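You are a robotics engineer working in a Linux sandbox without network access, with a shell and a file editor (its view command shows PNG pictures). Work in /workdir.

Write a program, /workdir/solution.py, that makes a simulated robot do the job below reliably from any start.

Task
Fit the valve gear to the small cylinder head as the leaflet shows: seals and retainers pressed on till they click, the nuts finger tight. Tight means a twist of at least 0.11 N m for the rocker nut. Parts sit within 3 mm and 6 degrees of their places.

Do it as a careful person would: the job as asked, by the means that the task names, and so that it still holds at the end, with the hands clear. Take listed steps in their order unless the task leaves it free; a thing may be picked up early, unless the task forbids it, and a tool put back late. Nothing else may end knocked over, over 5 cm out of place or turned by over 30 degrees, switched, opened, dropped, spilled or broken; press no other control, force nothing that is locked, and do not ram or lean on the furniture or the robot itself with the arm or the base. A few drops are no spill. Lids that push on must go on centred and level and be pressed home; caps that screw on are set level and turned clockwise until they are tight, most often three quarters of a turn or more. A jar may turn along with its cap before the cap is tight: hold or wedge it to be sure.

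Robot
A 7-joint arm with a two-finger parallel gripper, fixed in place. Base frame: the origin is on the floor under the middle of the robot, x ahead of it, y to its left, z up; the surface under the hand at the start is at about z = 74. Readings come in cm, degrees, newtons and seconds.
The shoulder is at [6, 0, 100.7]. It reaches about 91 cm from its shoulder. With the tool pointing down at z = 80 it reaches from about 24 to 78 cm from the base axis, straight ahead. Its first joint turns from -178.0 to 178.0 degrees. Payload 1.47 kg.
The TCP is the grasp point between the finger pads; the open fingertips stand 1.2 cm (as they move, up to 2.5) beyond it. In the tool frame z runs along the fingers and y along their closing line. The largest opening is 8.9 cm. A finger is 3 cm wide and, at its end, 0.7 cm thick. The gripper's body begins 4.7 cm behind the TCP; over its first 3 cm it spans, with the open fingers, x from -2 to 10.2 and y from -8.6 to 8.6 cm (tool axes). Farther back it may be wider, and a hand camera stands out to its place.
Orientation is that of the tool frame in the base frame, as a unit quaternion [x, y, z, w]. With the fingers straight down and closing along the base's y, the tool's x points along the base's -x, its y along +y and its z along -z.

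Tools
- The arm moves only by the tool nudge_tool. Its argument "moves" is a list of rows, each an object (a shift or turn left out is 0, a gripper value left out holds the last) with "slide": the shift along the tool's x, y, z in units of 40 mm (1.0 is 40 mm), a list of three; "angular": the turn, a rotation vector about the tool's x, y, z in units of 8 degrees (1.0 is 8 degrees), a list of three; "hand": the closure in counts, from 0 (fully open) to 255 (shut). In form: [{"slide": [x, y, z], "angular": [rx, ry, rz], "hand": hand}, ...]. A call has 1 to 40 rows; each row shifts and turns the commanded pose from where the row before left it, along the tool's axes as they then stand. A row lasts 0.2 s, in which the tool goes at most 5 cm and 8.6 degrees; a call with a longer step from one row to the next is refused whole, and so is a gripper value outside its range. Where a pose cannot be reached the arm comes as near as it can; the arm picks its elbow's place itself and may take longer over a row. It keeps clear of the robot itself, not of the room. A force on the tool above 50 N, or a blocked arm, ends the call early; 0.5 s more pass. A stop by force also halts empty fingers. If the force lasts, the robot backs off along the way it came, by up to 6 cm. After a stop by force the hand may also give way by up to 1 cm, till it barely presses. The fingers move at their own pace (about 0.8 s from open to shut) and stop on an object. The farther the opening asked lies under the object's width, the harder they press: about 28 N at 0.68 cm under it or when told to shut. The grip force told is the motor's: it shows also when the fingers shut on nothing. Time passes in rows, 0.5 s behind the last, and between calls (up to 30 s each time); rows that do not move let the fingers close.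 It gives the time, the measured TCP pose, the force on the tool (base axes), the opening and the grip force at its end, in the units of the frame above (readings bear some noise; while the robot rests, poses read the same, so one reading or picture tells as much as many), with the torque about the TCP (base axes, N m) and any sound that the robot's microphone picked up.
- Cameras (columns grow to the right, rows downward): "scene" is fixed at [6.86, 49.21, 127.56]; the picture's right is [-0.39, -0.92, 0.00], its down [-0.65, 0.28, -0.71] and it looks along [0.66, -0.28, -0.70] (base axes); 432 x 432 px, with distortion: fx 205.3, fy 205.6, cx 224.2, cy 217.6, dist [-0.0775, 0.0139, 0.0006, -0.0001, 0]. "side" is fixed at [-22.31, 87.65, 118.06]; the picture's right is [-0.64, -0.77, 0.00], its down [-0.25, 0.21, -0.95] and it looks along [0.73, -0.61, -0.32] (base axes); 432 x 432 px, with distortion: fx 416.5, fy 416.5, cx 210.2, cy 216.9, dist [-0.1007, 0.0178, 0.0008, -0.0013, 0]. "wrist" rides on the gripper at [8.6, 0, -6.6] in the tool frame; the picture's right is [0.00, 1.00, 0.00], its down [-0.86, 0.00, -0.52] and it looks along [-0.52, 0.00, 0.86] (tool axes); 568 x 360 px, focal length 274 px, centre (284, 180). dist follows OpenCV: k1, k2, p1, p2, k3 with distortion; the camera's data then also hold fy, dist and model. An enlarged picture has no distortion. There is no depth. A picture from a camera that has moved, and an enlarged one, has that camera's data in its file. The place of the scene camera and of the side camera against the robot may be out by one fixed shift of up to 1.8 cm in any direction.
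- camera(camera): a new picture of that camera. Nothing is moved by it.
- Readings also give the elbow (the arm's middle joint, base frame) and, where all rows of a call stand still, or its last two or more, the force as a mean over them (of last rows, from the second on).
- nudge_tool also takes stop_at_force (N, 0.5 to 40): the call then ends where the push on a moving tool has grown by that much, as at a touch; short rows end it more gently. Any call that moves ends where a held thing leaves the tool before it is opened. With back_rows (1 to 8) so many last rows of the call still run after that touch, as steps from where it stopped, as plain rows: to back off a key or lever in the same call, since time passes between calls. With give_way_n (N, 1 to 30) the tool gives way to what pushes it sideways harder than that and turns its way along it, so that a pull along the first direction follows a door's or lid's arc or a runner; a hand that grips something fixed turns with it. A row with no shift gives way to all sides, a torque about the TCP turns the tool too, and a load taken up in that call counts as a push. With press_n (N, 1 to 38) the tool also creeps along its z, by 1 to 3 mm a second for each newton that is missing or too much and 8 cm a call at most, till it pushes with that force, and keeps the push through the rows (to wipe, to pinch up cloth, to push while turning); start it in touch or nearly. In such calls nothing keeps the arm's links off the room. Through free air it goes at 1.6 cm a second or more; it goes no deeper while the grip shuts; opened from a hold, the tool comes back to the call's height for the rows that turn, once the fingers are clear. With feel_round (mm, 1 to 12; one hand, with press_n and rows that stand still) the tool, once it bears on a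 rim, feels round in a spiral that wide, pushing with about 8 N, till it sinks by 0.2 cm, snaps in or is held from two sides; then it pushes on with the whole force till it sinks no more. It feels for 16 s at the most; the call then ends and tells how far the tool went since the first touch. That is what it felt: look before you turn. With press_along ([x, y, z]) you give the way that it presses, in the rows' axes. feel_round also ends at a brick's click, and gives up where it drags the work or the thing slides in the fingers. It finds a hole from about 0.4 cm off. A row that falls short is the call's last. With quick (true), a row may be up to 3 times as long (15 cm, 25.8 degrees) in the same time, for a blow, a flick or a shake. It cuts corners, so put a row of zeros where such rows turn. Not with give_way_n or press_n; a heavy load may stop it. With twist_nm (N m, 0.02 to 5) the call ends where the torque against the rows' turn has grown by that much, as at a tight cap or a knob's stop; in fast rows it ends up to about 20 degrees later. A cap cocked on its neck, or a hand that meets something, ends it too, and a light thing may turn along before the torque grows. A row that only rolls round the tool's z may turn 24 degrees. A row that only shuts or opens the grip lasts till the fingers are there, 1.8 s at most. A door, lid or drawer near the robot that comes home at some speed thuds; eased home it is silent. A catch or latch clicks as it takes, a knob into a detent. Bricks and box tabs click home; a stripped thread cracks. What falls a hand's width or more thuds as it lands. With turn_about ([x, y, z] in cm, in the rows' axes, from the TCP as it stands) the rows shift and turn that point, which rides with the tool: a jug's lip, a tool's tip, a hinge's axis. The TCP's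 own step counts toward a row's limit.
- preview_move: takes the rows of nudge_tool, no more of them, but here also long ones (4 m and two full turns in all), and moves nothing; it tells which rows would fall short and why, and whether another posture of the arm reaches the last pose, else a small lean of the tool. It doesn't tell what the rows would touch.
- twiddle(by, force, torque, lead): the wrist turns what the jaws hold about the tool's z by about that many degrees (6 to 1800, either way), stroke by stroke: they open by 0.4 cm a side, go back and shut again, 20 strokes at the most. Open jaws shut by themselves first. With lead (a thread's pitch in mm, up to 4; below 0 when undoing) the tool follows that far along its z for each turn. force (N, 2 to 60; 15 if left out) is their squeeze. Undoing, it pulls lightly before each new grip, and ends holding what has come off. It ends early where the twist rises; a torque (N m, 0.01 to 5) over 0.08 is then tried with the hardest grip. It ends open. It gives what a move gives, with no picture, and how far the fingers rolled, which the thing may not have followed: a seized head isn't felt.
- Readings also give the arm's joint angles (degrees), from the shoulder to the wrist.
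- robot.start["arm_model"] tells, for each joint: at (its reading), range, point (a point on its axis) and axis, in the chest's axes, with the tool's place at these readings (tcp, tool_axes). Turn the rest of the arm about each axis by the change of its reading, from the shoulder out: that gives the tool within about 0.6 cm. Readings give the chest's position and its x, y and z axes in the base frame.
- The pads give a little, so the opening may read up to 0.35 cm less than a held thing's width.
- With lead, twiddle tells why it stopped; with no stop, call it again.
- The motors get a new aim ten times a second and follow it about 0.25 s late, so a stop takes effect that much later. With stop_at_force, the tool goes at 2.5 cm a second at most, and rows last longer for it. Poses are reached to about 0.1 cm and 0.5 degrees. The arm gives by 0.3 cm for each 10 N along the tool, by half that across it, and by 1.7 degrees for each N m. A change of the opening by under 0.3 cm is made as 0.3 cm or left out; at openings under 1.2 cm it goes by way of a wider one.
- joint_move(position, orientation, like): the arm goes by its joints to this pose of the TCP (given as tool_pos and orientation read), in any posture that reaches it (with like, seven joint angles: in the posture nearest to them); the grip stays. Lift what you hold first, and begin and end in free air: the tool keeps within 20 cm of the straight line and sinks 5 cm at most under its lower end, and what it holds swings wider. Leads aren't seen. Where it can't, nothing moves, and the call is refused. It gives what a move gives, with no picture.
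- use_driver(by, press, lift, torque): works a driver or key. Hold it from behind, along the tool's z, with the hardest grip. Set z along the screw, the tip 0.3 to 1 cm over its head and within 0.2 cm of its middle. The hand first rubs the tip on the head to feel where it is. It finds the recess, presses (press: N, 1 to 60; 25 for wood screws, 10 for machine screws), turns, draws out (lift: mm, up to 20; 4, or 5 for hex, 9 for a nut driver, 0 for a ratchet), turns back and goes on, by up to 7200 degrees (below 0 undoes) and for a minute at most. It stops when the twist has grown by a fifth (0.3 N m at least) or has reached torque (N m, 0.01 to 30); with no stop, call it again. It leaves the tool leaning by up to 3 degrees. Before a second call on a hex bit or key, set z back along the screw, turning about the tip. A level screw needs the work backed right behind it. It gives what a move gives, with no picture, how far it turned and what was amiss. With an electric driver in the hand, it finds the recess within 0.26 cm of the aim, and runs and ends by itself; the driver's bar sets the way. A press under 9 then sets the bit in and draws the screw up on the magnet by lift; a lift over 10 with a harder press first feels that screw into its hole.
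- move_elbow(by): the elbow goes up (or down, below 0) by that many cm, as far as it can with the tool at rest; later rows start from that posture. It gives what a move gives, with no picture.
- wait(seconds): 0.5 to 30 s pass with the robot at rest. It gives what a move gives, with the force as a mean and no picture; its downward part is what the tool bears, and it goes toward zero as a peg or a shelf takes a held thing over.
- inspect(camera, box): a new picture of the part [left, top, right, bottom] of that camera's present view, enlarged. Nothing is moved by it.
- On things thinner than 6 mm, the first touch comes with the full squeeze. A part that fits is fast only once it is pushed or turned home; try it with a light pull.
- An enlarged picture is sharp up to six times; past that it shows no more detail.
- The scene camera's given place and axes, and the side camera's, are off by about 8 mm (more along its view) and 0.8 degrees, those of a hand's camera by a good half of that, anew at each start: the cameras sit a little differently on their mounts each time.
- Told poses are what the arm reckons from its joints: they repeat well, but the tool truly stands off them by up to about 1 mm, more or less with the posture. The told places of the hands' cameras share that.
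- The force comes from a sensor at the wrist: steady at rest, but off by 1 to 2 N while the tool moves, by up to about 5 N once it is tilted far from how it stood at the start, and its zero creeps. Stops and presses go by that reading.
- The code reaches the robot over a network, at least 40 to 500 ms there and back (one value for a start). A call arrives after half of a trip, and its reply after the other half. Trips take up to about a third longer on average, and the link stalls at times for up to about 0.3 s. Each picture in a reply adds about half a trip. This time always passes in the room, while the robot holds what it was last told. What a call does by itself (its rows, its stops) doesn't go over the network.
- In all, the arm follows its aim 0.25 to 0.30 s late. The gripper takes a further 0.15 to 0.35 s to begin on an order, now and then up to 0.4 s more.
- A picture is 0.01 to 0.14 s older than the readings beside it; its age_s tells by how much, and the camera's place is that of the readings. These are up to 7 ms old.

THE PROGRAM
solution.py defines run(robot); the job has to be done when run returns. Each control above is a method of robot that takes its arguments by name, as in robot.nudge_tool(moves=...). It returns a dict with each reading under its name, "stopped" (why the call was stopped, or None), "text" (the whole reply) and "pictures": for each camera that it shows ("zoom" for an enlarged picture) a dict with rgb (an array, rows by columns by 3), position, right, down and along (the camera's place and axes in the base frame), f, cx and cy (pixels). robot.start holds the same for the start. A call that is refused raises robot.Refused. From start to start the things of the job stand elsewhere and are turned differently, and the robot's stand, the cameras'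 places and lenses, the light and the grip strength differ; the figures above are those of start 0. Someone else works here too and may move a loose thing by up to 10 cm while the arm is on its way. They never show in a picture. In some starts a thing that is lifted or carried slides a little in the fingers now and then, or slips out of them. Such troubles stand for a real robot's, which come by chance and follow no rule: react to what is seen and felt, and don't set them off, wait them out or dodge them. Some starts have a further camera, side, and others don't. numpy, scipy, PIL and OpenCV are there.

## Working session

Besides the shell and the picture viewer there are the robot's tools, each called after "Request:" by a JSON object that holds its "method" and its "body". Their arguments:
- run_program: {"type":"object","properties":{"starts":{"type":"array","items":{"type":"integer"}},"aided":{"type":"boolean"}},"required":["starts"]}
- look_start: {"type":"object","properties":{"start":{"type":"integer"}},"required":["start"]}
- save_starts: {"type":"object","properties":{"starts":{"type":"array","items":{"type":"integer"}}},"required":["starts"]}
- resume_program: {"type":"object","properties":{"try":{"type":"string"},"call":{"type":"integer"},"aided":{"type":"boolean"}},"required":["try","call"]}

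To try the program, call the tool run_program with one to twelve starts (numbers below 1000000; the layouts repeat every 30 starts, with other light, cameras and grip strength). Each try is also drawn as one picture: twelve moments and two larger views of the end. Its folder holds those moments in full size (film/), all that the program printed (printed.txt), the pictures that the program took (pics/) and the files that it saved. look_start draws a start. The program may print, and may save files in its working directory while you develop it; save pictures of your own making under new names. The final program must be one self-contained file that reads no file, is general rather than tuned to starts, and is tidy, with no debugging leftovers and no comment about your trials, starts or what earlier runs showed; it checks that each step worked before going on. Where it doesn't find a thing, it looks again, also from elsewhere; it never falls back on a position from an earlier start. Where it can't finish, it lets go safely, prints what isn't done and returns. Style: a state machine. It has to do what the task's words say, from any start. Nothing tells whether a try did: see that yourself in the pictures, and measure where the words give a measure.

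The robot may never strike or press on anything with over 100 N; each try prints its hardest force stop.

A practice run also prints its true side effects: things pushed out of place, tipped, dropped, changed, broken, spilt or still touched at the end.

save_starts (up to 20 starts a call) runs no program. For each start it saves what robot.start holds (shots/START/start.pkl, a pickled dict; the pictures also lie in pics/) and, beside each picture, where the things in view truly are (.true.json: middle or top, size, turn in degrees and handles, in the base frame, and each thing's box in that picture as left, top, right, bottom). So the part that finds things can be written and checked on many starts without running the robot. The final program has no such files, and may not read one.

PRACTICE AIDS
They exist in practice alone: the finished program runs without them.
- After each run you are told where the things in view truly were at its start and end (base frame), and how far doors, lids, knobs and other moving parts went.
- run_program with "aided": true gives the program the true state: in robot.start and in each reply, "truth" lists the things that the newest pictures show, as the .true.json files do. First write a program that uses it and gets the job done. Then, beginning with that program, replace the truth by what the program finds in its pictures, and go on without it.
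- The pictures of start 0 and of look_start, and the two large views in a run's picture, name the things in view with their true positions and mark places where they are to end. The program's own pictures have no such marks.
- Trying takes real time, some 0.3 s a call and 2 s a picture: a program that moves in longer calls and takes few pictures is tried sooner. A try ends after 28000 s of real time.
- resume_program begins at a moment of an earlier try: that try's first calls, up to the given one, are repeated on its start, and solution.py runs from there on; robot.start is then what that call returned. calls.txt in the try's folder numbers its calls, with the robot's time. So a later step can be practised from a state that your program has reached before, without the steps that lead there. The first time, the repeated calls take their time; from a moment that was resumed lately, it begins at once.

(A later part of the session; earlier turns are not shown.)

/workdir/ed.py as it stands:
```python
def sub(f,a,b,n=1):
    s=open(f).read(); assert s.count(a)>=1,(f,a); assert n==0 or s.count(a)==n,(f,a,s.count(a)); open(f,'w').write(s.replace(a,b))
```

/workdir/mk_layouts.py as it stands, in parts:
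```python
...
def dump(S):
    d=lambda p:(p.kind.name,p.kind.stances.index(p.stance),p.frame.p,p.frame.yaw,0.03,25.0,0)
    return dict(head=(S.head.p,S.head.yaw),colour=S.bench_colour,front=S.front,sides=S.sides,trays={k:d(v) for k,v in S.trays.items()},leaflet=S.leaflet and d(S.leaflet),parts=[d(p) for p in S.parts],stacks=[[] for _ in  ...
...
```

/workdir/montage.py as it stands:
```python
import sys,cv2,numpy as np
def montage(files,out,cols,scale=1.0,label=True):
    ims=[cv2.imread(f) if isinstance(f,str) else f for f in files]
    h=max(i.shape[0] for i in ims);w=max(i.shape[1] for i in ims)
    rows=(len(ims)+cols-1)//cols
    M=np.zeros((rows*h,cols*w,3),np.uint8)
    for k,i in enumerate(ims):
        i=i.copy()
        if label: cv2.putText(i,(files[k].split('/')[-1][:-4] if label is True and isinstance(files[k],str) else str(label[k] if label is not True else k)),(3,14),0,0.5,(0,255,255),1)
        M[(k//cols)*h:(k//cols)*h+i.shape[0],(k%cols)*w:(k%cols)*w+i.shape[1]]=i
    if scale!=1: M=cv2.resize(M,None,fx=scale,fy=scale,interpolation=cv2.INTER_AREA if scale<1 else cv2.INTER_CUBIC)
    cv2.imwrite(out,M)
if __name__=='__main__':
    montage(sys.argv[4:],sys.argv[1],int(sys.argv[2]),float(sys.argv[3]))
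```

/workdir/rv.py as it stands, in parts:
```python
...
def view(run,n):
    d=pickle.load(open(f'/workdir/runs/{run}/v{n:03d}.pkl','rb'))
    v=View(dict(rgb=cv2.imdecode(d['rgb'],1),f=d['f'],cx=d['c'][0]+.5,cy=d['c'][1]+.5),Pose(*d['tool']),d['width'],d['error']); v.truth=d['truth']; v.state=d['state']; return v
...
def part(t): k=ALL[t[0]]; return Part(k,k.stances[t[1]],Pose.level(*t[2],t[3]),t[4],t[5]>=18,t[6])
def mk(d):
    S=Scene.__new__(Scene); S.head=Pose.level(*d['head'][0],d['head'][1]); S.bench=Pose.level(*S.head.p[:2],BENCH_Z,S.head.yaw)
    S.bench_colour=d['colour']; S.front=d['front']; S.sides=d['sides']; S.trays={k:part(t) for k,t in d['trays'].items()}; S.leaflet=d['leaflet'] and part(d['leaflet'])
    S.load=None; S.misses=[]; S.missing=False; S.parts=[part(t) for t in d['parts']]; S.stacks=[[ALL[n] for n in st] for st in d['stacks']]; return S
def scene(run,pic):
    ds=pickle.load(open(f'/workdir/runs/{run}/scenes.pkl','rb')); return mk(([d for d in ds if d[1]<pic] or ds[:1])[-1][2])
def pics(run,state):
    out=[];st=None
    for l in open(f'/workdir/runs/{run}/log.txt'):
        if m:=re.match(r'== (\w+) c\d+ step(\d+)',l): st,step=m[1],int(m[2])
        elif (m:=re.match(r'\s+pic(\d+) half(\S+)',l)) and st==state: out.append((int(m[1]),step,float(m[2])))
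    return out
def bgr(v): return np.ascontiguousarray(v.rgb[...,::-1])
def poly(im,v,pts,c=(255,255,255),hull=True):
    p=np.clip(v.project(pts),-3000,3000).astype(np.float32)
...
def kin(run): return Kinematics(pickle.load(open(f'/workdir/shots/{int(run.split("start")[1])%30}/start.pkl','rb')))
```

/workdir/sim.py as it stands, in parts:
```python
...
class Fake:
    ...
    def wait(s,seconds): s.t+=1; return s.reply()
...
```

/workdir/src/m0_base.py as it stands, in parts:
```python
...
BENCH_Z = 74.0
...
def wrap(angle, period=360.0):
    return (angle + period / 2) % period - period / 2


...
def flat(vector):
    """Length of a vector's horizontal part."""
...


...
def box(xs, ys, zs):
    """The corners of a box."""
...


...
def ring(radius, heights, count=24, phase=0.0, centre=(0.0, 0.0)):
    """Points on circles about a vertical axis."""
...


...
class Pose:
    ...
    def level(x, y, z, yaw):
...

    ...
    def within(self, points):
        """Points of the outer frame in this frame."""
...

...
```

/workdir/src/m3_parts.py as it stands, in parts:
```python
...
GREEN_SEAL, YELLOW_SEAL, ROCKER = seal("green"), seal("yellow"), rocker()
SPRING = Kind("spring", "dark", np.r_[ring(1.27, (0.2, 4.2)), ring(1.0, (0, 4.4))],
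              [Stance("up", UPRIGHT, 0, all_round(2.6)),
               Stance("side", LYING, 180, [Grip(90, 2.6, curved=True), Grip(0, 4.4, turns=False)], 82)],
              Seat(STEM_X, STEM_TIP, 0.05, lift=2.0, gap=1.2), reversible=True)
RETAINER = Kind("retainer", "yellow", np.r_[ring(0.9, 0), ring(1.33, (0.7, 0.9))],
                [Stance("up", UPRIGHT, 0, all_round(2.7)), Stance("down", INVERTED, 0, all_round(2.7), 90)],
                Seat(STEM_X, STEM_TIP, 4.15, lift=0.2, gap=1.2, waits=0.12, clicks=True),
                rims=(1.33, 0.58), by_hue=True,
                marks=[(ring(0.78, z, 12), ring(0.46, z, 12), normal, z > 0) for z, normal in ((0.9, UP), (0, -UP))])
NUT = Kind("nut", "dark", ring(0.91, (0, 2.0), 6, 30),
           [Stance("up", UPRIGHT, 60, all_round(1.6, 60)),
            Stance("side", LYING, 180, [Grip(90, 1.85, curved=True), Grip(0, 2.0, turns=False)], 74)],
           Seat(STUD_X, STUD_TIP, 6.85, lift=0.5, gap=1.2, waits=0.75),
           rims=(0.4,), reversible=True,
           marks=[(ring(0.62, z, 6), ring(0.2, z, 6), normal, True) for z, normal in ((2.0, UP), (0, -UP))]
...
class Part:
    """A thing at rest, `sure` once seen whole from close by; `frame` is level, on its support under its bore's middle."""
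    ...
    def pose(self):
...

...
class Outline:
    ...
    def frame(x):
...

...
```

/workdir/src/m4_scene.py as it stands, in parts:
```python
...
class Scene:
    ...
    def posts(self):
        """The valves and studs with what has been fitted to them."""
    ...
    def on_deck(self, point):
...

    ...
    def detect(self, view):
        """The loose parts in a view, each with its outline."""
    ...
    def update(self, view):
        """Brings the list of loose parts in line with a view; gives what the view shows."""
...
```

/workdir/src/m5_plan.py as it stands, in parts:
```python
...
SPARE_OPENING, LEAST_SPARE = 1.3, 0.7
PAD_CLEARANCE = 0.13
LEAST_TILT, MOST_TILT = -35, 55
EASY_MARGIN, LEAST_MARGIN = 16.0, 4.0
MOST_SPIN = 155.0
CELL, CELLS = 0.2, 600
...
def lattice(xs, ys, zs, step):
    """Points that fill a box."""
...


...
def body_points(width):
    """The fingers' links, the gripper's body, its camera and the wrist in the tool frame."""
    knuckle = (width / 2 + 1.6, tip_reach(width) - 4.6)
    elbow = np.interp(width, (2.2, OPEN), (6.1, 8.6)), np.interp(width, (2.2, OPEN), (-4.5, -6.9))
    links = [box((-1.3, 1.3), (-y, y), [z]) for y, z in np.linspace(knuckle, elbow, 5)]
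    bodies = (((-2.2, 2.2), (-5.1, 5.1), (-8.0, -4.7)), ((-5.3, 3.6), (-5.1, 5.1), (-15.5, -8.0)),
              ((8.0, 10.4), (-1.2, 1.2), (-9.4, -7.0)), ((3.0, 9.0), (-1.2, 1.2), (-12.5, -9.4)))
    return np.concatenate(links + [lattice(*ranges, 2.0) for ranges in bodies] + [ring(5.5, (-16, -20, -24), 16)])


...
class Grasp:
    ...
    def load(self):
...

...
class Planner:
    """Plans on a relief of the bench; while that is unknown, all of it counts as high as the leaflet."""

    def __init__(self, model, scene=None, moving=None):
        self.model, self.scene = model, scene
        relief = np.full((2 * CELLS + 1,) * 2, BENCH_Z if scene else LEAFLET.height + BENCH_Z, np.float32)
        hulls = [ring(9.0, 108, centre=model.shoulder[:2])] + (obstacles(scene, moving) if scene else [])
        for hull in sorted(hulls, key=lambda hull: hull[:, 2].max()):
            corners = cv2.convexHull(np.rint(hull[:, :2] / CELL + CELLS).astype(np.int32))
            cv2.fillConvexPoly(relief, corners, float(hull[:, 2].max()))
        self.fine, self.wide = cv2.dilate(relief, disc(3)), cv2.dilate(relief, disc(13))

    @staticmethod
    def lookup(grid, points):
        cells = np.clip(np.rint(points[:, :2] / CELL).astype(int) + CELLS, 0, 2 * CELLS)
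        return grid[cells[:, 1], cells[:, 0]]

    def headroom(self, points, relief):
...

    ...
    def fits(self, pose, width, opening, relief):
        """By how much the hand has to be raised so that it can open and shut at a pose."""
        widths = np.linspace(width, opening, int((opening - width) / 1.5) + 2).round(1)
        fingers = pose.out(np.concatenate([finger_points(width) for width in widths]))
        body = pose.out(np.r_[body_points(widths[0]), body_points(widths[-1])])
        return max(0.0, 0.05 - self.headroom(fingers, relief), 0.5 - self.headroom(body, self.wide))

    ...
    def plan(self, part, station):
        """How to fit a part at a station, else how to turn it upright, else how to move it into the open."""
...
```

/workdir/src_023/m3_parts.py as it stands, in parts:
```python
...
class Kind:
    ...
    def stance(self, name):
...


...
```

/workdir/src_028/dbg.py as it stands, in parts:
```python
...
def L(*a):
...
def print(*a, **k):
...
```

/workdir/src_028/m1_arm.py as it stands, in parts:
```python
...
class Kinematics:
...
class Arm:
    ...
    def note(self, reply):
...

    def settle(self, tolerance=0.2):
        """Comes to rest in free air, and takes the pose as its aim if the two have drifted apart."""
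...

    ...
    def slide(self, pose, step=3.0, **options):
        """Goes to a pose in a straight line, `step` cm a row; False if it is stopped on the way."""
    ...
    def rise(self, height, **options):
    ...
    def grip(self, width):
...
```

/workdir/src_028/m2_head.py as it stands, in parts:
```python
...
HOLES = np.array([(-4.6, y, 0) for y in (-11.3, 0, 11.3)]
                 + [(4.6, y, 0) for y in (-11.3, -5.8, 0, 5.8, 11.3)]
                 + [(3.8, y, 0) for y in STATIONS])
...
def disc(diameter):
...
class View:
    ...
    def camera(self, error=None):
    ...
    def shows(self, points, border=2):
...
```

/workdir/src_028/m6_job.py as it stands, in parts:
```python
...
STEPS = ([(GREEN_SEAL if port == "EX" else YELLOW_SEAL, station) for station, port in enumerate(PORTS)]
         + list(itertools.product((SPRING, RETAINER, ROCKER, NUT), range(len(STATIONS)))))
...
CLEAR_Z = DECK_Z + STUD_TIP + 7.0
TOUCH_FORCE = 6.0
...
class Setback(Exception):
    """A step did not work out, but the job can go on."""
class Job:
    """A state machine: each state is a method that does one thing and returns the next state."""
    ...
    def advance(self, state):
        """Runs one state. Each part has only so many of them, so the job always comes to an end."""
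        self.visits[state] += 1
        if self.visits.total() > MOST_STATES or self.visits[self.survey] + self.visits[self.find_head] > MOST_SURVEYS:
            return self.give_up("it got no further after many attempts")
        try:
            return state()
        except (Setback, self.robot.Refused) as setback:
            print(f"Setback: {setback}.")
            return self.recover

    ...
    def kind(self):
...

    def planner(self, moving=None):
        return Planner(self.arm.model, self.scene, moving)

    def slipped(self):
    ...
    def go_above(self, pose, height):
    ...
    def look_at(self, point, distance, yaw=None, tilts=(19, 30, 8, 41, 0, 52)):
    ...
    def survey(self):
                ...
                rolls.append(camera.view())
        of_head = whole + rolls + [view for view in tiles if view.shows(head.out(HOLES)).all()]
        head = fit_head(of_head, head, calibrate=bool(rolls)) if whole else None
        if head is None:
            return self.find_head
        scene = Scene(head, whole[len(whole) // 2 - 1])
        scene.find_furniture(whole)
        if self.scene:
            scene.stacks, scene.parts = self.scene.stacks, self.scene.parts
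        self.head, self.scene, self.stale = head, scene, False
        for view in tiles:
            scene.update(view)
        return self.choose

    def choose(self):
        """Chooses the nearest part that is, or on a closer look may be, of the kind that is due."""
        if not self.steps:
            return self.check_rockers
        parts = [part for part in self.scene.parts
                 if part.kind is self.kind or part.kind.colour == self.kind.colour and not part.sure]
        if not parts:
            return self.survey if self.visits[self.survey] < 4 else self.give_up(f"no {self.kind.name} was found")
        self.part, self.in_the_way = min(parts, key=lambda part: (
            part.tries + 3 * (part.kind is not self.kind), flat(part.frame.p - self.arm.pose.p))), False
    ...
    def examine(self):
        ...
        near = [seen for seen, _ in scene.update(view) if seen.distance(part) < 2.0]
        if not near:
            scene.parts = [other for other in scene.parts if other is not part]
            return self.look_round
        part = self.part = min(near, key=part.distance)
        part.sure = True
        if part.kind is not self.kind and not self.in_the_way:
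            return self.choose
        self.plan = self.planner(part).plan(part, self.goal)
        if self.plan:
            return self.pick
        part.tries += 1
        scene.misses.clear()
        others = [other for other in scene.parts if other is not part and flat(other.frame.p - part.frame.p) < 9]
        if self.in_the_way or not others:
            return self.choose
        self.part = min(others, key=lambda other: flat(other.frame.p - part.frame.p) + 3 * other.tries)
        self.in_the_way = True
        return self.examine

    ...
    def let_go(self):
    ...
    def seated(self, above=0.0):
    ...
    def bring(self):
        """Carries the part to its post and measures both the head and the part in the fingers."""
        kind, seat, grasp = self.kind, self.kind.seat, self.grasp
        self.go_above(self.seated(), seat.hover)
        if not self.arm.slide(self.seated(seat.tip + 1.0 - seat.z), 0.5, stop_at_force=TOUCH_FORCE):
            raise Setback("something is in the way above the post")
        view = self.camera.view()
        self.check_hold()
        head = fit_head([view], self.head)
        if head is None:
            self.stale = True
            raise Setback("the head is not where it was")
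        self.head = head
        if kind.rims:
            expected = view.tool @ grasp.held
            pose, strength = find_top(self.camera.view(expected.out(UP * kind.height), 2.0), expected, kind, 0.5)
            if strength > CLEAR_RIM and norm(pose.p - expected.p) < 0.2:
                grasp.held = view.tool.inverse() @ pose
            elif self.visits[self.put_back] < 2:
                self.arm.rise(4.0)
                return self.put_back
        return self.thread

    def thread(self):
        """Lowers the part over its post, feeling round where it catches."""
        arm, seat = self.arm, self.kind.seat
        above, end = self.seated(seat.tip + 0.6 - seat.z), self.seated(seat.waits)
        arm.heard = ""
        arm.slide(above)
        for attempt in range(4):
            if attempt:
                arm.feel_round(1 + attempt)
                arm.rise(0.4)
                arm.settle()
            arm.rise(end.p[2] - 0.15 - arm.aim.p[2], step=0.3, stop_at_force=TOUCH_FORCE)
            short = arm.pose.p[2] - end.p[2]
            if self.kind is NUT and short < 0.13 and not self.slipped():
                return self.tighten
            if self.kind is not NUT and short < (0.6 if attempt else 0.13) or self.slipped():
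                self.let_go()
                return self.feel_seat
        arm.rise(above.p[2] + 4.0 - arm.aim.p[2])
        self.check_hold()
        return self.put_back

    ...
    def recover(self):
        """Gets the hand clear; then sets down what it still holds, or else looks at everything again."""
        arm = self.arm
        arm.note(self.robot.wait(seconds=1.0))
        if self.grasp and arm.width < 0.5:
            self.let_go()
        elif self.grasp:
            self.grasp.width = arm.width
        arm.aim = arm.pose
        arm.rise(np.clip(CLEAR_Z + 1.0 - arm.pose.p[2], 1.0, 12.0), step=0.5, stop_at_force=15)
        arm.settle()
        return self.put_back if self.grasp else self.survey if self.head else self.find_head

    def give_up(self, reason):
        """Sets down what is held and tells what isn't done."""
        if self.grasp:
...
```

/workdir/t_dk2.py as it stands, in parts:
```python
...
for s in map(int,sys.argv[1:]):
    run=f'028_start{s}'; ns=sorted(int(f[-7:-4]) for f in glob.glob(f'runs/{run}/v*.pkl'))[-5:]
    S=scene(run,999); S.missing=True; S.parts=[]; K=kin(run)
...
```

```bash
cd /workdir; export OMP_NUM_THREADS=1 OPENBLAS_NUM_THREADS=1; cat sim.py; cat t_dead.py | head -40
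```

```text
# offline planning simulator: sim.py slip_prob seed layouts...
import rv
from rv import *
LAY=pickle.load(open('layouts.pkl','rb'))
class Fake:
    class Refused(Exception): pass
    def __init__(s,lay,rng,slip):
        s.start=pickle.load(open(f'shots/{lay}/start.pkl','rb')); s.K=Kinematics(s.start); s.q=np.array(s.start['joint angles'],float); s.pose=s.K.tool; s.w=8.88
        s.rng=rng; s.slip=slip; s.notes=[]; s.t=0; s.job=None; s.held=None
    def reply(s): return {'tool_pos':s.pose.p,'orientation':Rotation.from_matrix(s.pose.R).as_quat(),'joint angles':s.q,'width':s.w,'stopped':None}
    def wait(s,seconds): s.t+=1; return s.reply()
    def maybe_slip(s,a,b):
        if s.held is None or s.rng.random()>s.slip: return
        p=a.toward(b,s.rng.random()).p; kind=s.held.kind; s.held=None; s.w=0.0; S=s.job.scene
        W=mk(s.d); W.parts=s.world; P=Planner(s.K,W)
        for i in range(500):
            xy=p[:2]+s.rng.normal(0,4+i*.03,2); st=kind.stances[s.rng.integers(len(kind.stances))]
            if kind is SPRING: st=kind.stances[1]
            z=TRAY_FLOOR if S.tray_under(np.r_[xy,74]) else BENCH_Z
            q=Part(kind,st,Pose.level(*xy,z,s.rng.uniform(-180,180)),.03,True)
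            loc=S.bench.within(q.hull); pts=np.concatenate([q.hull+(q.middle-q.hull)*f for f in (.15,.4,.7,1)])
            if loc[:,0].min()>S.front and abs(loc[:,1]).max()<59 and P.lookup(P.fine,pts).max()<z+.3: break
        s.world.append(q); s.notes.append(f'[drop {kind.name[:6]}/{st.name} {S.bench.within(q.frame.p)[:2].round(0)}]')
    def joint_move(s,position,orientation,like):
        a=s.pose; s.t+=2+np.abs(np.array(like)-s.q).max()/40; s.pose=Pose(np.array(position),Rotation.from_quat(orientation).as_matrix()); s.q=np.array(like); s.maybe_slip(a,s.pose); return s.reply()
    def nudge_tool(s,moves,**k):
        s.t+=1+.2*len(moves)
        for m in moves:
            if 'hand' in m:
                s.w=8.88*(1-m['hand']/255); j=s.job
                if m['hand']==255 and j.plan:
                    near=min(s.world,key=lambda q:flat(q.middle-s.pose.p)); s.world.remove(near); s.held=near; s.w=j.plan.grasp.width
                elif s.held is not None:
                    if s.pose.p[2]<82 and flat(s.pose.p-j.head.p)>6 and s.state=='set_down':
                        q=j.grasp.landing(s.pose); q=q.at(q.frame@Pose.level(*s.rng.normal(0,.3,2),0,s.rng.normal(0,6))); q.misfit=.03; q.sure=True; s.world.append(q)
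                    s.held=None
            else: s.pose=s.pose@Pose(np.array(m['slide'])*4,turn(np.array(m.get('angular',[0,0,0]))*8))
        q=s.K.solve(s.pose,s.q,0.0)
        if q is None: s.notes.append(f'[UNREACH {s.state} r{flat(s.pose.p-s.K.shoulder):.0f} z{s.pose.p[2]:.0f}]')
        else: s.q=q
        return s.reply()
class V: pass
def simulate(lay,slip,seed,verbose=False):
    rng=np.random.default_rng(seed*100+lay); R=Fake(lay,rng,slip); R.d=LAY[lay]; J=R.job=Job(R); S=mk(R.d); R.world=list(mk(R.d).parts); J.scene=S; J.head=S.head
    for q in R.world+S.parts:
        if q.kind is RETAINER: q.stance=RETAINER.stances[0]
    def view(point=None,half=0.):
        v=V(); v.point=point; v.half=half; v.tool=J.arm.pose; R.t+=2; return v
    J.camera.view=view
    def update(v):
        seen=[q.at(q.frame) for q in R.world if flat(q.middle-v.point)<v.half*1.2]
        for k in list(S.parts):
            for q in seen:
                if q.distance(k)<1.4: q.tries=k.tries
            if flat(k.middle-v.point)<v.half*1.2 or any(q.distance(k)<1.4 for q in seen): S.parts.remove(k)
        S.parts+=seen; return [(q,None) for q in seen]
    S.update=update; S.trays_moved=lambda v:False; S.detect=lambda v:[]
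    S.measure=lambda v,p:p
    J.centre_on=lambda g:True
    rv.fit_head=lambda views,head,calibrate=False:head
    rv.find_top=lambda v,p,k,r:(p,3.)
    def survey(): update(view(S.head.p,200)); R.t+=60; return J.choose
    def thread():
        J.arm.slide(J.seated()); J.let_go(); J.arm.rise(CLEAR_Z-J.arm.aim.p[2]); R.t+=20; return J.tick_off
    J.survey=survey; J.thread=thread
    rv.print=lambda *a:R.notes.append('<'+a[0][:70]+'>') if 'is fitted' not in a[0] else None
    tr0=J.travel
    def travel(pose,planner):
        ok=tr0(pose,planner)
        if not ok and R.state in('pick','set_down','bring'): R.notes.append(f'NOWAY({R.state} q{J.arm.joints.round(0).astype(int).tolist()} to r{flat(pose.p-J.shoulder):.0f} z{pose.p[2]:.0f} y{wrap(pose.yaw-bearing(pose.p-J.shoulder)):.0f} ik{R.K.solve(pose) is not None})')
        return ok
    J.travel=travel
    st=J.choose; picks=0; t0=time.process_time()
    while st:
        R.state=was=st.__name__; t1=time.process_time(); st=J.advance(st)
        if st and st.__name__=='pick':
            picks+=1; g=J.plan.grasp
            if verbose or J.visits[J.pick]>=3+(slip>0): R.notes.append(f"{g.part.kind.name[:6]}/{g.part.stance.name}:t{g.tilt}y{wrap(g.yaw-bearing(g.pose.p-J.shoulder)):.0f}"+(f'>{J.plan.tilt}' if J.plan.release else '')+('(way)' if J.in_the_way else ''))
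        elif was=='examine' and st and st.__name__ in('examine','choose'):
            q=Planner.last; n=f'NOPLAN({q.kind.name[:6]}/{q.stance.name}{S.bench.within(q.frame.p)[:2].round(0)} y{q.frame.yaw:.0f} r{flat(q.frame.p-J.shoulder):.0f})'
            if n not in R.notes: R.notes.append(n); FAIL.append((lay,q.kind.name,q.kind.stances.index(q.stance),q.frame.p,q.frame.yaw))
        if time.process_time()-t1>8: R.notes.append(f'cpu:{was}{time.process_time()-t1:.0f}')
        if time.process_time()-t0>400: break
    print(lay,'OK ' if not J.steps else 'FAIL',f'picks{picks} t{R.t:.0f} cpu{time.process_time()-t0:.0f}',' '.join(R.notes)[:900].replace('  ',' '),flush=True)
FAIL=[]
_plan=Planner.plan
def plan(self,part,station): Planner.last=part; return _plan(self,part,station)
Planner.plan=plan
if __name__=='__main__':
    for lay in [int(a) for a in sys.argv[3:]] or range(30): simulate(lay,float(sys.argv[1]),int(sys.argv[2]),len(sys.argv)==4)
from sim import *
ims=[]
def draw(S,K,p):
    P=Planner(K,S,None); c=np.rint(p.frame.p[:2]/CELL).astype(int)+CELLS
    r=cv2.erode(P.fine,disc(3))[c[1]-110:c[1]+110,c[0]-110:c[0]+110]
    im=cv2.applyColorMap(np.clip(np.sqrt(np.maximum(r-74,0))*50,0,255).astype(np.uint8),cv2.COLORMAP_TURBO); im=cv2.resize(im,(440,440),interpolation=0)
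    d=heading(bearing(K.shoulder-p.frame.p)); cv2.arrowedLine(im,tuple((220+60*d[:2]).astype(int).tolist()),tuple((220+150*d[:2]).astype(int).tolist()),(255,255,255),1); cv2.circle(im,(220,220),45,(255,255,255))
    return im[::-1].copy()
for a in sys.argv[1:]:
    lay,x,y=map(int,a.split(',')); S=mk(LAY[lay]); K=kin(f'start{lay}'); p=min(S.parts,key=lambda q:flat(S.bench.within(q.frame.p)-[x,y,0]))
    im=draw(S,K,p); cv2.putText(im,a,(5,15),0,.5,(255,255,255)); ims.append(im)
    S.parts=[q for q in S.parts if q is p or KINDS.index(q.kind)>=KINDS.index(p.kind)]
    P=Planner(K,S,p); az=bearing(p.frame.p-K.shoulder); print(a,p.kind.name,'r',round(flat(p.frame.p-K.shoulder)),'rim',S.on_rim(p))
    for grip in p.stance.grips:
      for side in (90,-90):
        yaw=p.frame.yaw+grip.angle+side; row=[]
        if abs(wrap(yaw-az))>150: continue
        for tilt in (-35,-20,0,10,20,35,50):
            lift = p.kind.seat.lift if p.stance.name == "up" else PAD_CLEARANCE; height = p.middle[2] - p.frame.p[2] - lift
            sine, cosine = abs(np.sin(np.radians(tilt))), np.cos(np.radians(tilt)); depth = max(0.15, (height - 1.55 * sine) / cosine)
            across = -np.sign(tilt) * (1.55 - (height - depth * cosine) / sine) if tilt else 0.0
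            axes = hand_axes(yaw, tilt); middle = p.middle + grip.offset * heading(p.frame.yaw + grip.angle)
            pose = Pose(middle - axes @ [across, 0, tip_reach(grip.width) - depth], axes); op=min(grip.width + SPARE_OPENING, OPEN)
            f=.05-P.headroom(pose.out(np.r_[finger_points(grip.width),finger_points(op)]),P.fine); b=.5-P.headroom(pose.out(np.r_[body_points(grip.width),body_points(op)]),P.wide)
            j=K.solve(pose); ja=K.solve(pose.shifted(9*UP))
            row.append(f"{tilt}:f{max(f,0):.1f} b{max(b,0):.1f} {'-' if j is None else 'R' if P.arm_headroom(j)>.5 else 'a'}{'-' if ja is None else 'R'}")
        print('  w',grip.width,'rel',round(wrap(yaw-az)),' | '.join(row))
montage(ims,'v/a.png',3,1,False)
```

```bash
cd /workdir; export OMP_NUM_THREADS=1 OPENBLAS_NUM_THREADS=1; cat > /tmp/e2.py <<'E'
from ed import sub
f='src/m5_plan.py'
sub(f,'''    links = [box((-1.3, 1.3), (-y, y), [z]) for y, z in np.linspace(knuckle, elbow, 5)]
    bodies =''','''    links = [box(np.linspace(-1.3, 1.3, 4), (-y, y), [z]) for y, z in np.linspace(knuckle, elbow, 8)]
    palm = lattice((-2.0, 2.0), (-5.1, 5.1), (-4.7, -4.7), 0.8)[::2]
    bodies =''')
sub(f,'''bodies = (((-2.2, 2.2), (-5.1, 5.1), (-8.0, -4.7)), ((-5.3''','''bodies = (((-2.2, 2.2), (-5.1, 5.1), (-8.0, -6.4)), ((-5.3''')
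sub(f,'''np.concatenate(links + [lattice(*ranges, 2.0) for ranges in bodies] + [ring(5.5, (-16, -20, -24), 16)])''','''np.concatenate([*links, palm, *(lattice(*ranges, 2.0) for ranges in bodies), ring(5.5, (-16, -20, -24), 16)])''')
sub(f,'''    """Plans on a relief of the bench; while that is unknown, all of it counts as high as the leaflet."""

    def __init__(self, model, scene=None, moving=None):
        self.model, self.scene = model, scene
''','''    """Plans on a relief of the bench; while that is unknown, all of it counts as high as the leaflet.

    The hand's body keeps a distance of `berth` from everything.
    """

    def __init__(self, model, scene=None, moving=None, berth=WIDE_BERTH):
        self.model, self.scene, self.berth = model, scene, berth
''')
sub(f,'''        self.fine, self.wide = cv2.dilate(relief, disc(3)), cv2.dilate(relief, disc(13))''','''        self.fine, self.wide = (cv2.dilate(relief, disc(2 * round(gap / CELL) + 1)) for gap in (TIGHT_BERTH, berth))''')
sub(f,'''0.5 - self.headroom(body, self.wide))''','''0.4 * self.berth - self.headroom(body, self.wide))''')
sub(f,'''PAD_CLEARANCE = 0.13
''','''PAD_CLEARANCE = 0.13
WIDE_BERTH, TIGHT_BERTH = 1.2, 0.2
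''')
E
PYTHONPATH=. python3 /tmp/e2.py
cat > t_dk3.py <<'E'
from rv import *
import os
if not os.path.exists('dk_parts.pkl'):
    out=[]
    for s in (95,96,101,102,104,107,109,111):
        run=f'028_start{s}'; ns=sorted(int(f[-7:-4]) for f in glob.glob(f'runs/{run}/v*.pkl'))[-5:]
        S=scene(run,999); S.missing=True; S.parts=[]
        for n in ns[:2]: S.update(view(run,n))
        out+=[(run,(p.kind.name,p.kind.stances.index(p.stance),p.frame.p,p.frame.yaw,p.misfit,25,0)) for p in S.parts if S.on_deck(p.frame.p) and p.misfit<.2]
    pickle.dump(out,open('dk_parts.pkl','wb'))
order=[YELLOW_SEAL,SPRING,RETAINER,ROCKER,NUT]; n=[0,0,0]
for run,t in pickle.load(open('dk_parts.pkl','rb')):
    S=scene(run,999); p=part(t); K=kin(run); S.parts=[p]; S.stacks=[order[:order.index(p.kind)] for _ in range(4)]
    t0=time.time(); a=Planner(K,S,p).plan(p,0); t1=time.time(); b=a or Planner(K,S,p,TIGHT_BERTH).plan(p,0)
    n[0]+=1; n[1]+=bool(a); n[2]+=bool(b)
    print(run[9:],p.kind.name,p.stance.name,S.head.within(p.middle).round(1),round(wrap(p.frame.yaw-S.head.yaw)),bool(a),b and (b.grasp.tilt,round(wrap(b.grasp.yaw-S.head.yaw)),b.grasp.width),f'{t1-t0:.0f}s {time.time()-t1:.0f}s',flush=True)
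print(n)
E
python3 t_dk3.py
```

```text
95 yellow seal up [ 3.9 11.1  0.7] 0 True (0, 15, 1.55) 0s 0s
95 rocker arm side [-4.2  4.   1. ] -151 True (0, 9, 1.6) 1s 0s
96 yellow seal side [ 1.5 -4.9  0.7] -93 False None 1s 1s
96 retainer up [3.7 2.5 0.4] -45 False None 4s 4s
96 rocker arm up [0.6 5.3 0.8] -164 False None 1s 1s
96 spring up [-2.4  8.6  2.2] -45 True (0, 15, 2.6) 0s 0s
101 nut up [-1.7 -6.9  1. ] 26 False None 1s 1s
101 retainer down [3.8 0.9 0.4] 0 False None 4s 4s
101 spring side [-2.1  6.3  1.3] 148 False None 0s 0s
102 yellow seal side [ 1.3 -6.8  0.8] 171 False None 1s 1s
102 retainer up [-1.6  0.7  0.5] -45 False None 4s 4s
102 rocker arm up [4.  4.  0.8] 75 False (10, 75, 2.15) 1s 1s
104 yellow seal side [ 3.4 -3.   0.8] 130 False (0, 0, 1.35) 1s 1s
104 retainer up [2.2 6.2 0.4] -45 False None 4s 4s
107 rocker arm side [ 1.4 -5.9  1.1] 1 False None 1s 1s
107 retainer down [ 4.8 -4.6  0.5] 0 True (35, 135, 2.7) 3s 0s
107 rocker arm up [ 0.6 -8.9  0.8] 62 False (-20, -28, 7.4) 1s 0s
107 spring up [-1.  -1.   2.2] 0 False None 4s 4s
109 yellow seal up [ 1.2 -6.3  0.7] -45 False None 4s 4s
109 retainer down [-0.7 -3.3  0.4] -45 False None 4s 4s
109 rocker arm up [-1.3  1.7  0.8] 7 False None 1s 1s
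109 spring up [-1.7 10.2  2.2] -45 True (10, 105, 2.6) 0s 0s
109 nut side [-2.3 -0.4  0.8] -58 False None 1s 1s
111 yellow seal down [-1.7 -5.4  0.7] 0 False None 4s 4s
111 retainer down [-4.8 -4.2  0.4] 0 False None 4s 4s
111 nut side [4.1 8.7 0.8] 107 False None 1s 1s
[26, 5, 8]
```

```bash
cd /workdir; export OMP_NUM_THREADS=1 OPENBLAS_NUM_THREADS=1; cat > /tmp/e3.py <<'E'
from ed import sub
f='src/m6_job.py'
sub(f,'''    def planner(self, moving=None):
        return Planner(self.arm.model, self.scene, moving)
''','''    def planner(self, moving=None, berth=WIDE_BERTH):
        return Planner(self.arm.model, self.scene, moving, berth)
''')
sub(f,'''            scene.stacks, scene.parts = self.scene.stacks, self.scene.parts
''','''            scene.stacks, scene.parts, scene.missing = self.scene.stacks, self.scene.parts, self.scene.missing
''')
sub(f,'''            scene.update(view)
        return self.choose

''','''            scene.update(view)
        return self.choose if rolls or len(scene.parts) >= len(self.steps) else self.search_deck

    def search_deck(self):
        """Looks for a missing part between the posts."""
        self.scene.missing = True
        for point in self.head.out(box([0], (-6, 6), [0])):
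            if self.look_at(point, 30, self.head.yaw):
                self.scene.update(self.camera.view(point, 8))
        return self.choose

''')
sub(f,'''        self.plan = self.planner(part).plan(part, self.goal)
        if self.plan:
            return self.pick
''','''        for berth in (WIDE_BERTH, TIGHT_BERTH) if part.tries else (WIDE_BERTH,):
            self.plan = self.planner(part, berth).plan(part, self.goal)
            if self.plan:
                return self.pick
''')
E
PYTHONPATH=. python3 /tmp/e3.py
cat > t_wall.py <<'E'
# parts on the bench right beside the head: how often is there a plan?
from rv import *
LAY=pickle.load(open('layouts.pkl','rb')); rng=np.random.default_rng(int(sys.argv[1]))
order=[GREEN_SEAL,SPRING,RETAINER,ROCKER,NUT]; tot=[]
for ki,kind in enumerate(order):
    res=[]
    while len(res)<16:
        lay=int(rng.integers(30)); S=mk(LAY[lay]); K=Kinematics(pickle.load(open(f'shots/{lay}/start.pkl','rb')))
        S.parts=[]; S.stacks=[order[:ki] for i in range(4)]
        st=kind.stances[1] if kind is SPRING else kind.stances[rng.integers(len(kind.stances))]
        P=Planner(K,S)
        for _ in range(200):
            q=Part(kind,st,Pose.level(*S.bench.out([rng.uniform(-10,10),rng.uniform(-17,17),0]),rng.uniform(-180,180)),.03,True)
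            pts=np.concatenate([q.hull+(q.middle-q.hull)*f for f in (0,.15,.4,.7,1)])
            if P.lookup(P.fine,pts).max()<BENCH_Z+.3: break
        else: continue
        S.parts.append(q); a=Planner(K,S,q).plan(q,0); b=a or Planner(K,S,q,TIGHT_BERTH).plan(q,0)
        res.append((bool(a),bool(b)))
        if not b: print('  ',kind.name[:6],st.name,S.head.within(q.frame.p)[:2].round(1),round(wrap(q.frame.yaw-S.head.yaw)),'r',round(flat(q.frame.p-K.shoulder)))
    print('==',kind.name,np.mean(res,0),flush=True)
E
python3 t_wall.py 1 > /tmp/w1.txt & python3 t_wall.py 2 > /tmp/w2.txt; wait; cat /tmp/w1.txt /tmp/w2.txt
```

```text
== green seal [0.88 1.  ]
   spring side [ 9.7 -3.2] -72 r 51
== spring [0.94 0.94]
== retainer [0.94 1.  ]
   rocker side [8.6 9.9] -86 r 70
   rocker down [  0.6 -14.9] -7 r 57
== rocker arm [0.75 0.88]
   nut up [7.6 6.2] 34 r 63
   nut up [7.5 8.9] -13 r 68
   nut side [ 7.8 -1.8] -71 r 60
   nut side [8.5 7.5] -98 r 65
== nut [0.62 0.75]
   green  down [ -3.6 -15.3] -85 r 66
== green seal [0.88 0.94]
== spring [1. 1.]
   retain up [8.5 3.5] 162 r 65
   retain up [ 8.1 -3.5] 102 r 73
== retainer [0.81 0.88]
== rocker arm [1. 1.]
   nut up [7.5 6.7] -179 r 58
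   nut up [9.  2.3] -75 r 65
== nut [0.62 0.88]
```

```bash
cd /workdir; export OMP_NUM_THREADS=1 OPENBLAS_NUM_THREADS=1; cat > t_dk4.py <<'E'
from rv import *
ims=[]; n=0
for s in sys.argv[2:]:
    run=f'026_start{s}'
    for state in ('tick_off','check_rockers','examine','set_down'):
        for pic,step,half in pics(run,state):
            S=scene(run,pic); v=view(run,pic); S.missing=True
            done=step+(state=='tick_off'); S.stacks=[[k for k,st in STEPS[:done] if st==i] for i in range(4)]
            if v.shows(S.head.out(HOLES)).sum()<2: continue
            n+=1; f=[(p,o) for p,o in S.detect(v) if S.on_deck(p.frame.p)]
            if f:
                im=bgr(v)
                for p,o in f: poly(im,v,p.hull,(0,255,255)); print(s,state,pic,step,p.kind.name,p.stance.name,S.head.within(p.middle).round(1),round(p.misfit,2))
                ims.append(im)
print(n,'views',len(ims),'with phantoms')
if ims: montage(ims[:12],f'v/ph{sys.argv[1]}.png',4,.8,False)
E
python3 t_dk4.py 0 61 62 63 64 68 69 > /tmp/w1.txt & python3 t_dk4.py 1 70 73 80 85 87 88 > /tmp/w2.txt; wait; cat /tmp/w1.txt /tmp/w2.txt
```

```text
49 views 0 with phantoms
51 views 0 with phantoms
```

```bash
cd /workdir; export OMP_NUM_THREADS=1 OPENBLAS_NUM_THREADS=1; cat > /tmp/e4.py <<'E'
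from ed import sub
f='src/m6_job.py'
sub(f,'''        kind, seat, grasp = self.kind, self.kind.seat, self.grasp
        self.go_above(self.seated(), seat.hover)
''','''        kind, seat, grasp = self.kind, self.kind.seat, self.grasp
        self.arm.heard, self.tight = "", False
        self.go_above(self.seated(), seat.hover)
''')
sub(f,'''        arm.heard = ""
        arm.slide(above)
''','''        arm.slide(above)
''')
sub(f,'''        """Gets the hand clear; then sets down what it still holds, or else looks at everything again."""
        arm = self.arm
        arm.note(self.robot.wait(seconds=1.0))
        if self.grasp and arm.width < 0.5:
            self.let_go()
        elif self.grasp:
            self.grasp.width = arm.width
        arm.aim = arm.pose
''','''        """Gets the hand clear; then sets down what it still holds, or else looks at everything again.

        A part that was lost right above its post may have fallen into place.
        """
        arm = self.arm
        arm.note(self.robot.wait(seconds=1.0))
        arm.aim = arm.pose
        if self.grasp and arm.width < 0.5:
            self.let_go()
            if self.plan.release is None and flat(arm.pose.p - self.seated().p) < 1.0:
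                return self.feel_seat
        elif self.grasp:
            self.grasp.width = arm.width
''')
sub(f,'''        except (Setback, self.robot.Refused) as setback:''','''        except (Setback, self.robot.Refused, ValueError) as setback:''')
E
PYTHONPATH=. python3 /tmp/e4.py
cp src/x.py x_drop.py
cat > src/x.py <<'E'
_T = {}
def _setup(job):
    if not _T:
        r = np.random.default_rng(int(abs(job.head.p[0] * 100 + job.head.p[1] * 7)))
        st = r.permutation(19)
        _T.update(drop={int(st[0]), int(st[1])}, off={int(st[2]), int(r.integers(16, 19))}, rng=r)
        L('HOOKS', _T['drop'], _T['off'])
_bring0, _feel0 = Job.bring, Job.feel_seat
def _bring(self):
    _setup(self); step = 20 - len(self.steps)
    if step in _T['drop']:
        _T['drop'].remove(step); seat = self.kind.seat
        self.arm.heard, self.tight = "", False
        self.go_above(self.seated(), seat.hover)
        self.arm.slide(self.seated(seat.tip + 1.0 + _T['rng'].uniform(0, 1.5) - seat.z), 0.5, stop_at_force=TOUCH_FORCE)
        L('HOOK drop over post'); self.arm.grip(self.grasp.opening); self.arm.settle()
        self.arm.rise(CLEAR_Z - self.arm.aim.p[2]); self.arm.grip(0)
        raise Setback('forced drop')
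    return _bring0(self)
def _feel(self):
    nxt = _feel0(self); step = 20 - len(self.steps)
    if step in _T['off'] and nxt == self.tick_off:
        _T['off'].remove(step); L('HOOK take_off'); return self.take_off
    return nxt
_bring.__name__ = 'bring'; _feel.__name__ = 'feel_seat'
Job.bring = _bring; Job.feel_seat = _feel
E
./build.sh dev src/x.py; python3 sim.py 0.0 1 5 12 | tail -3
```

```text
1884 lines
5 OK  picks30 t1481 cpu4 
12 OK  picks29 t1445 cpu4 
```

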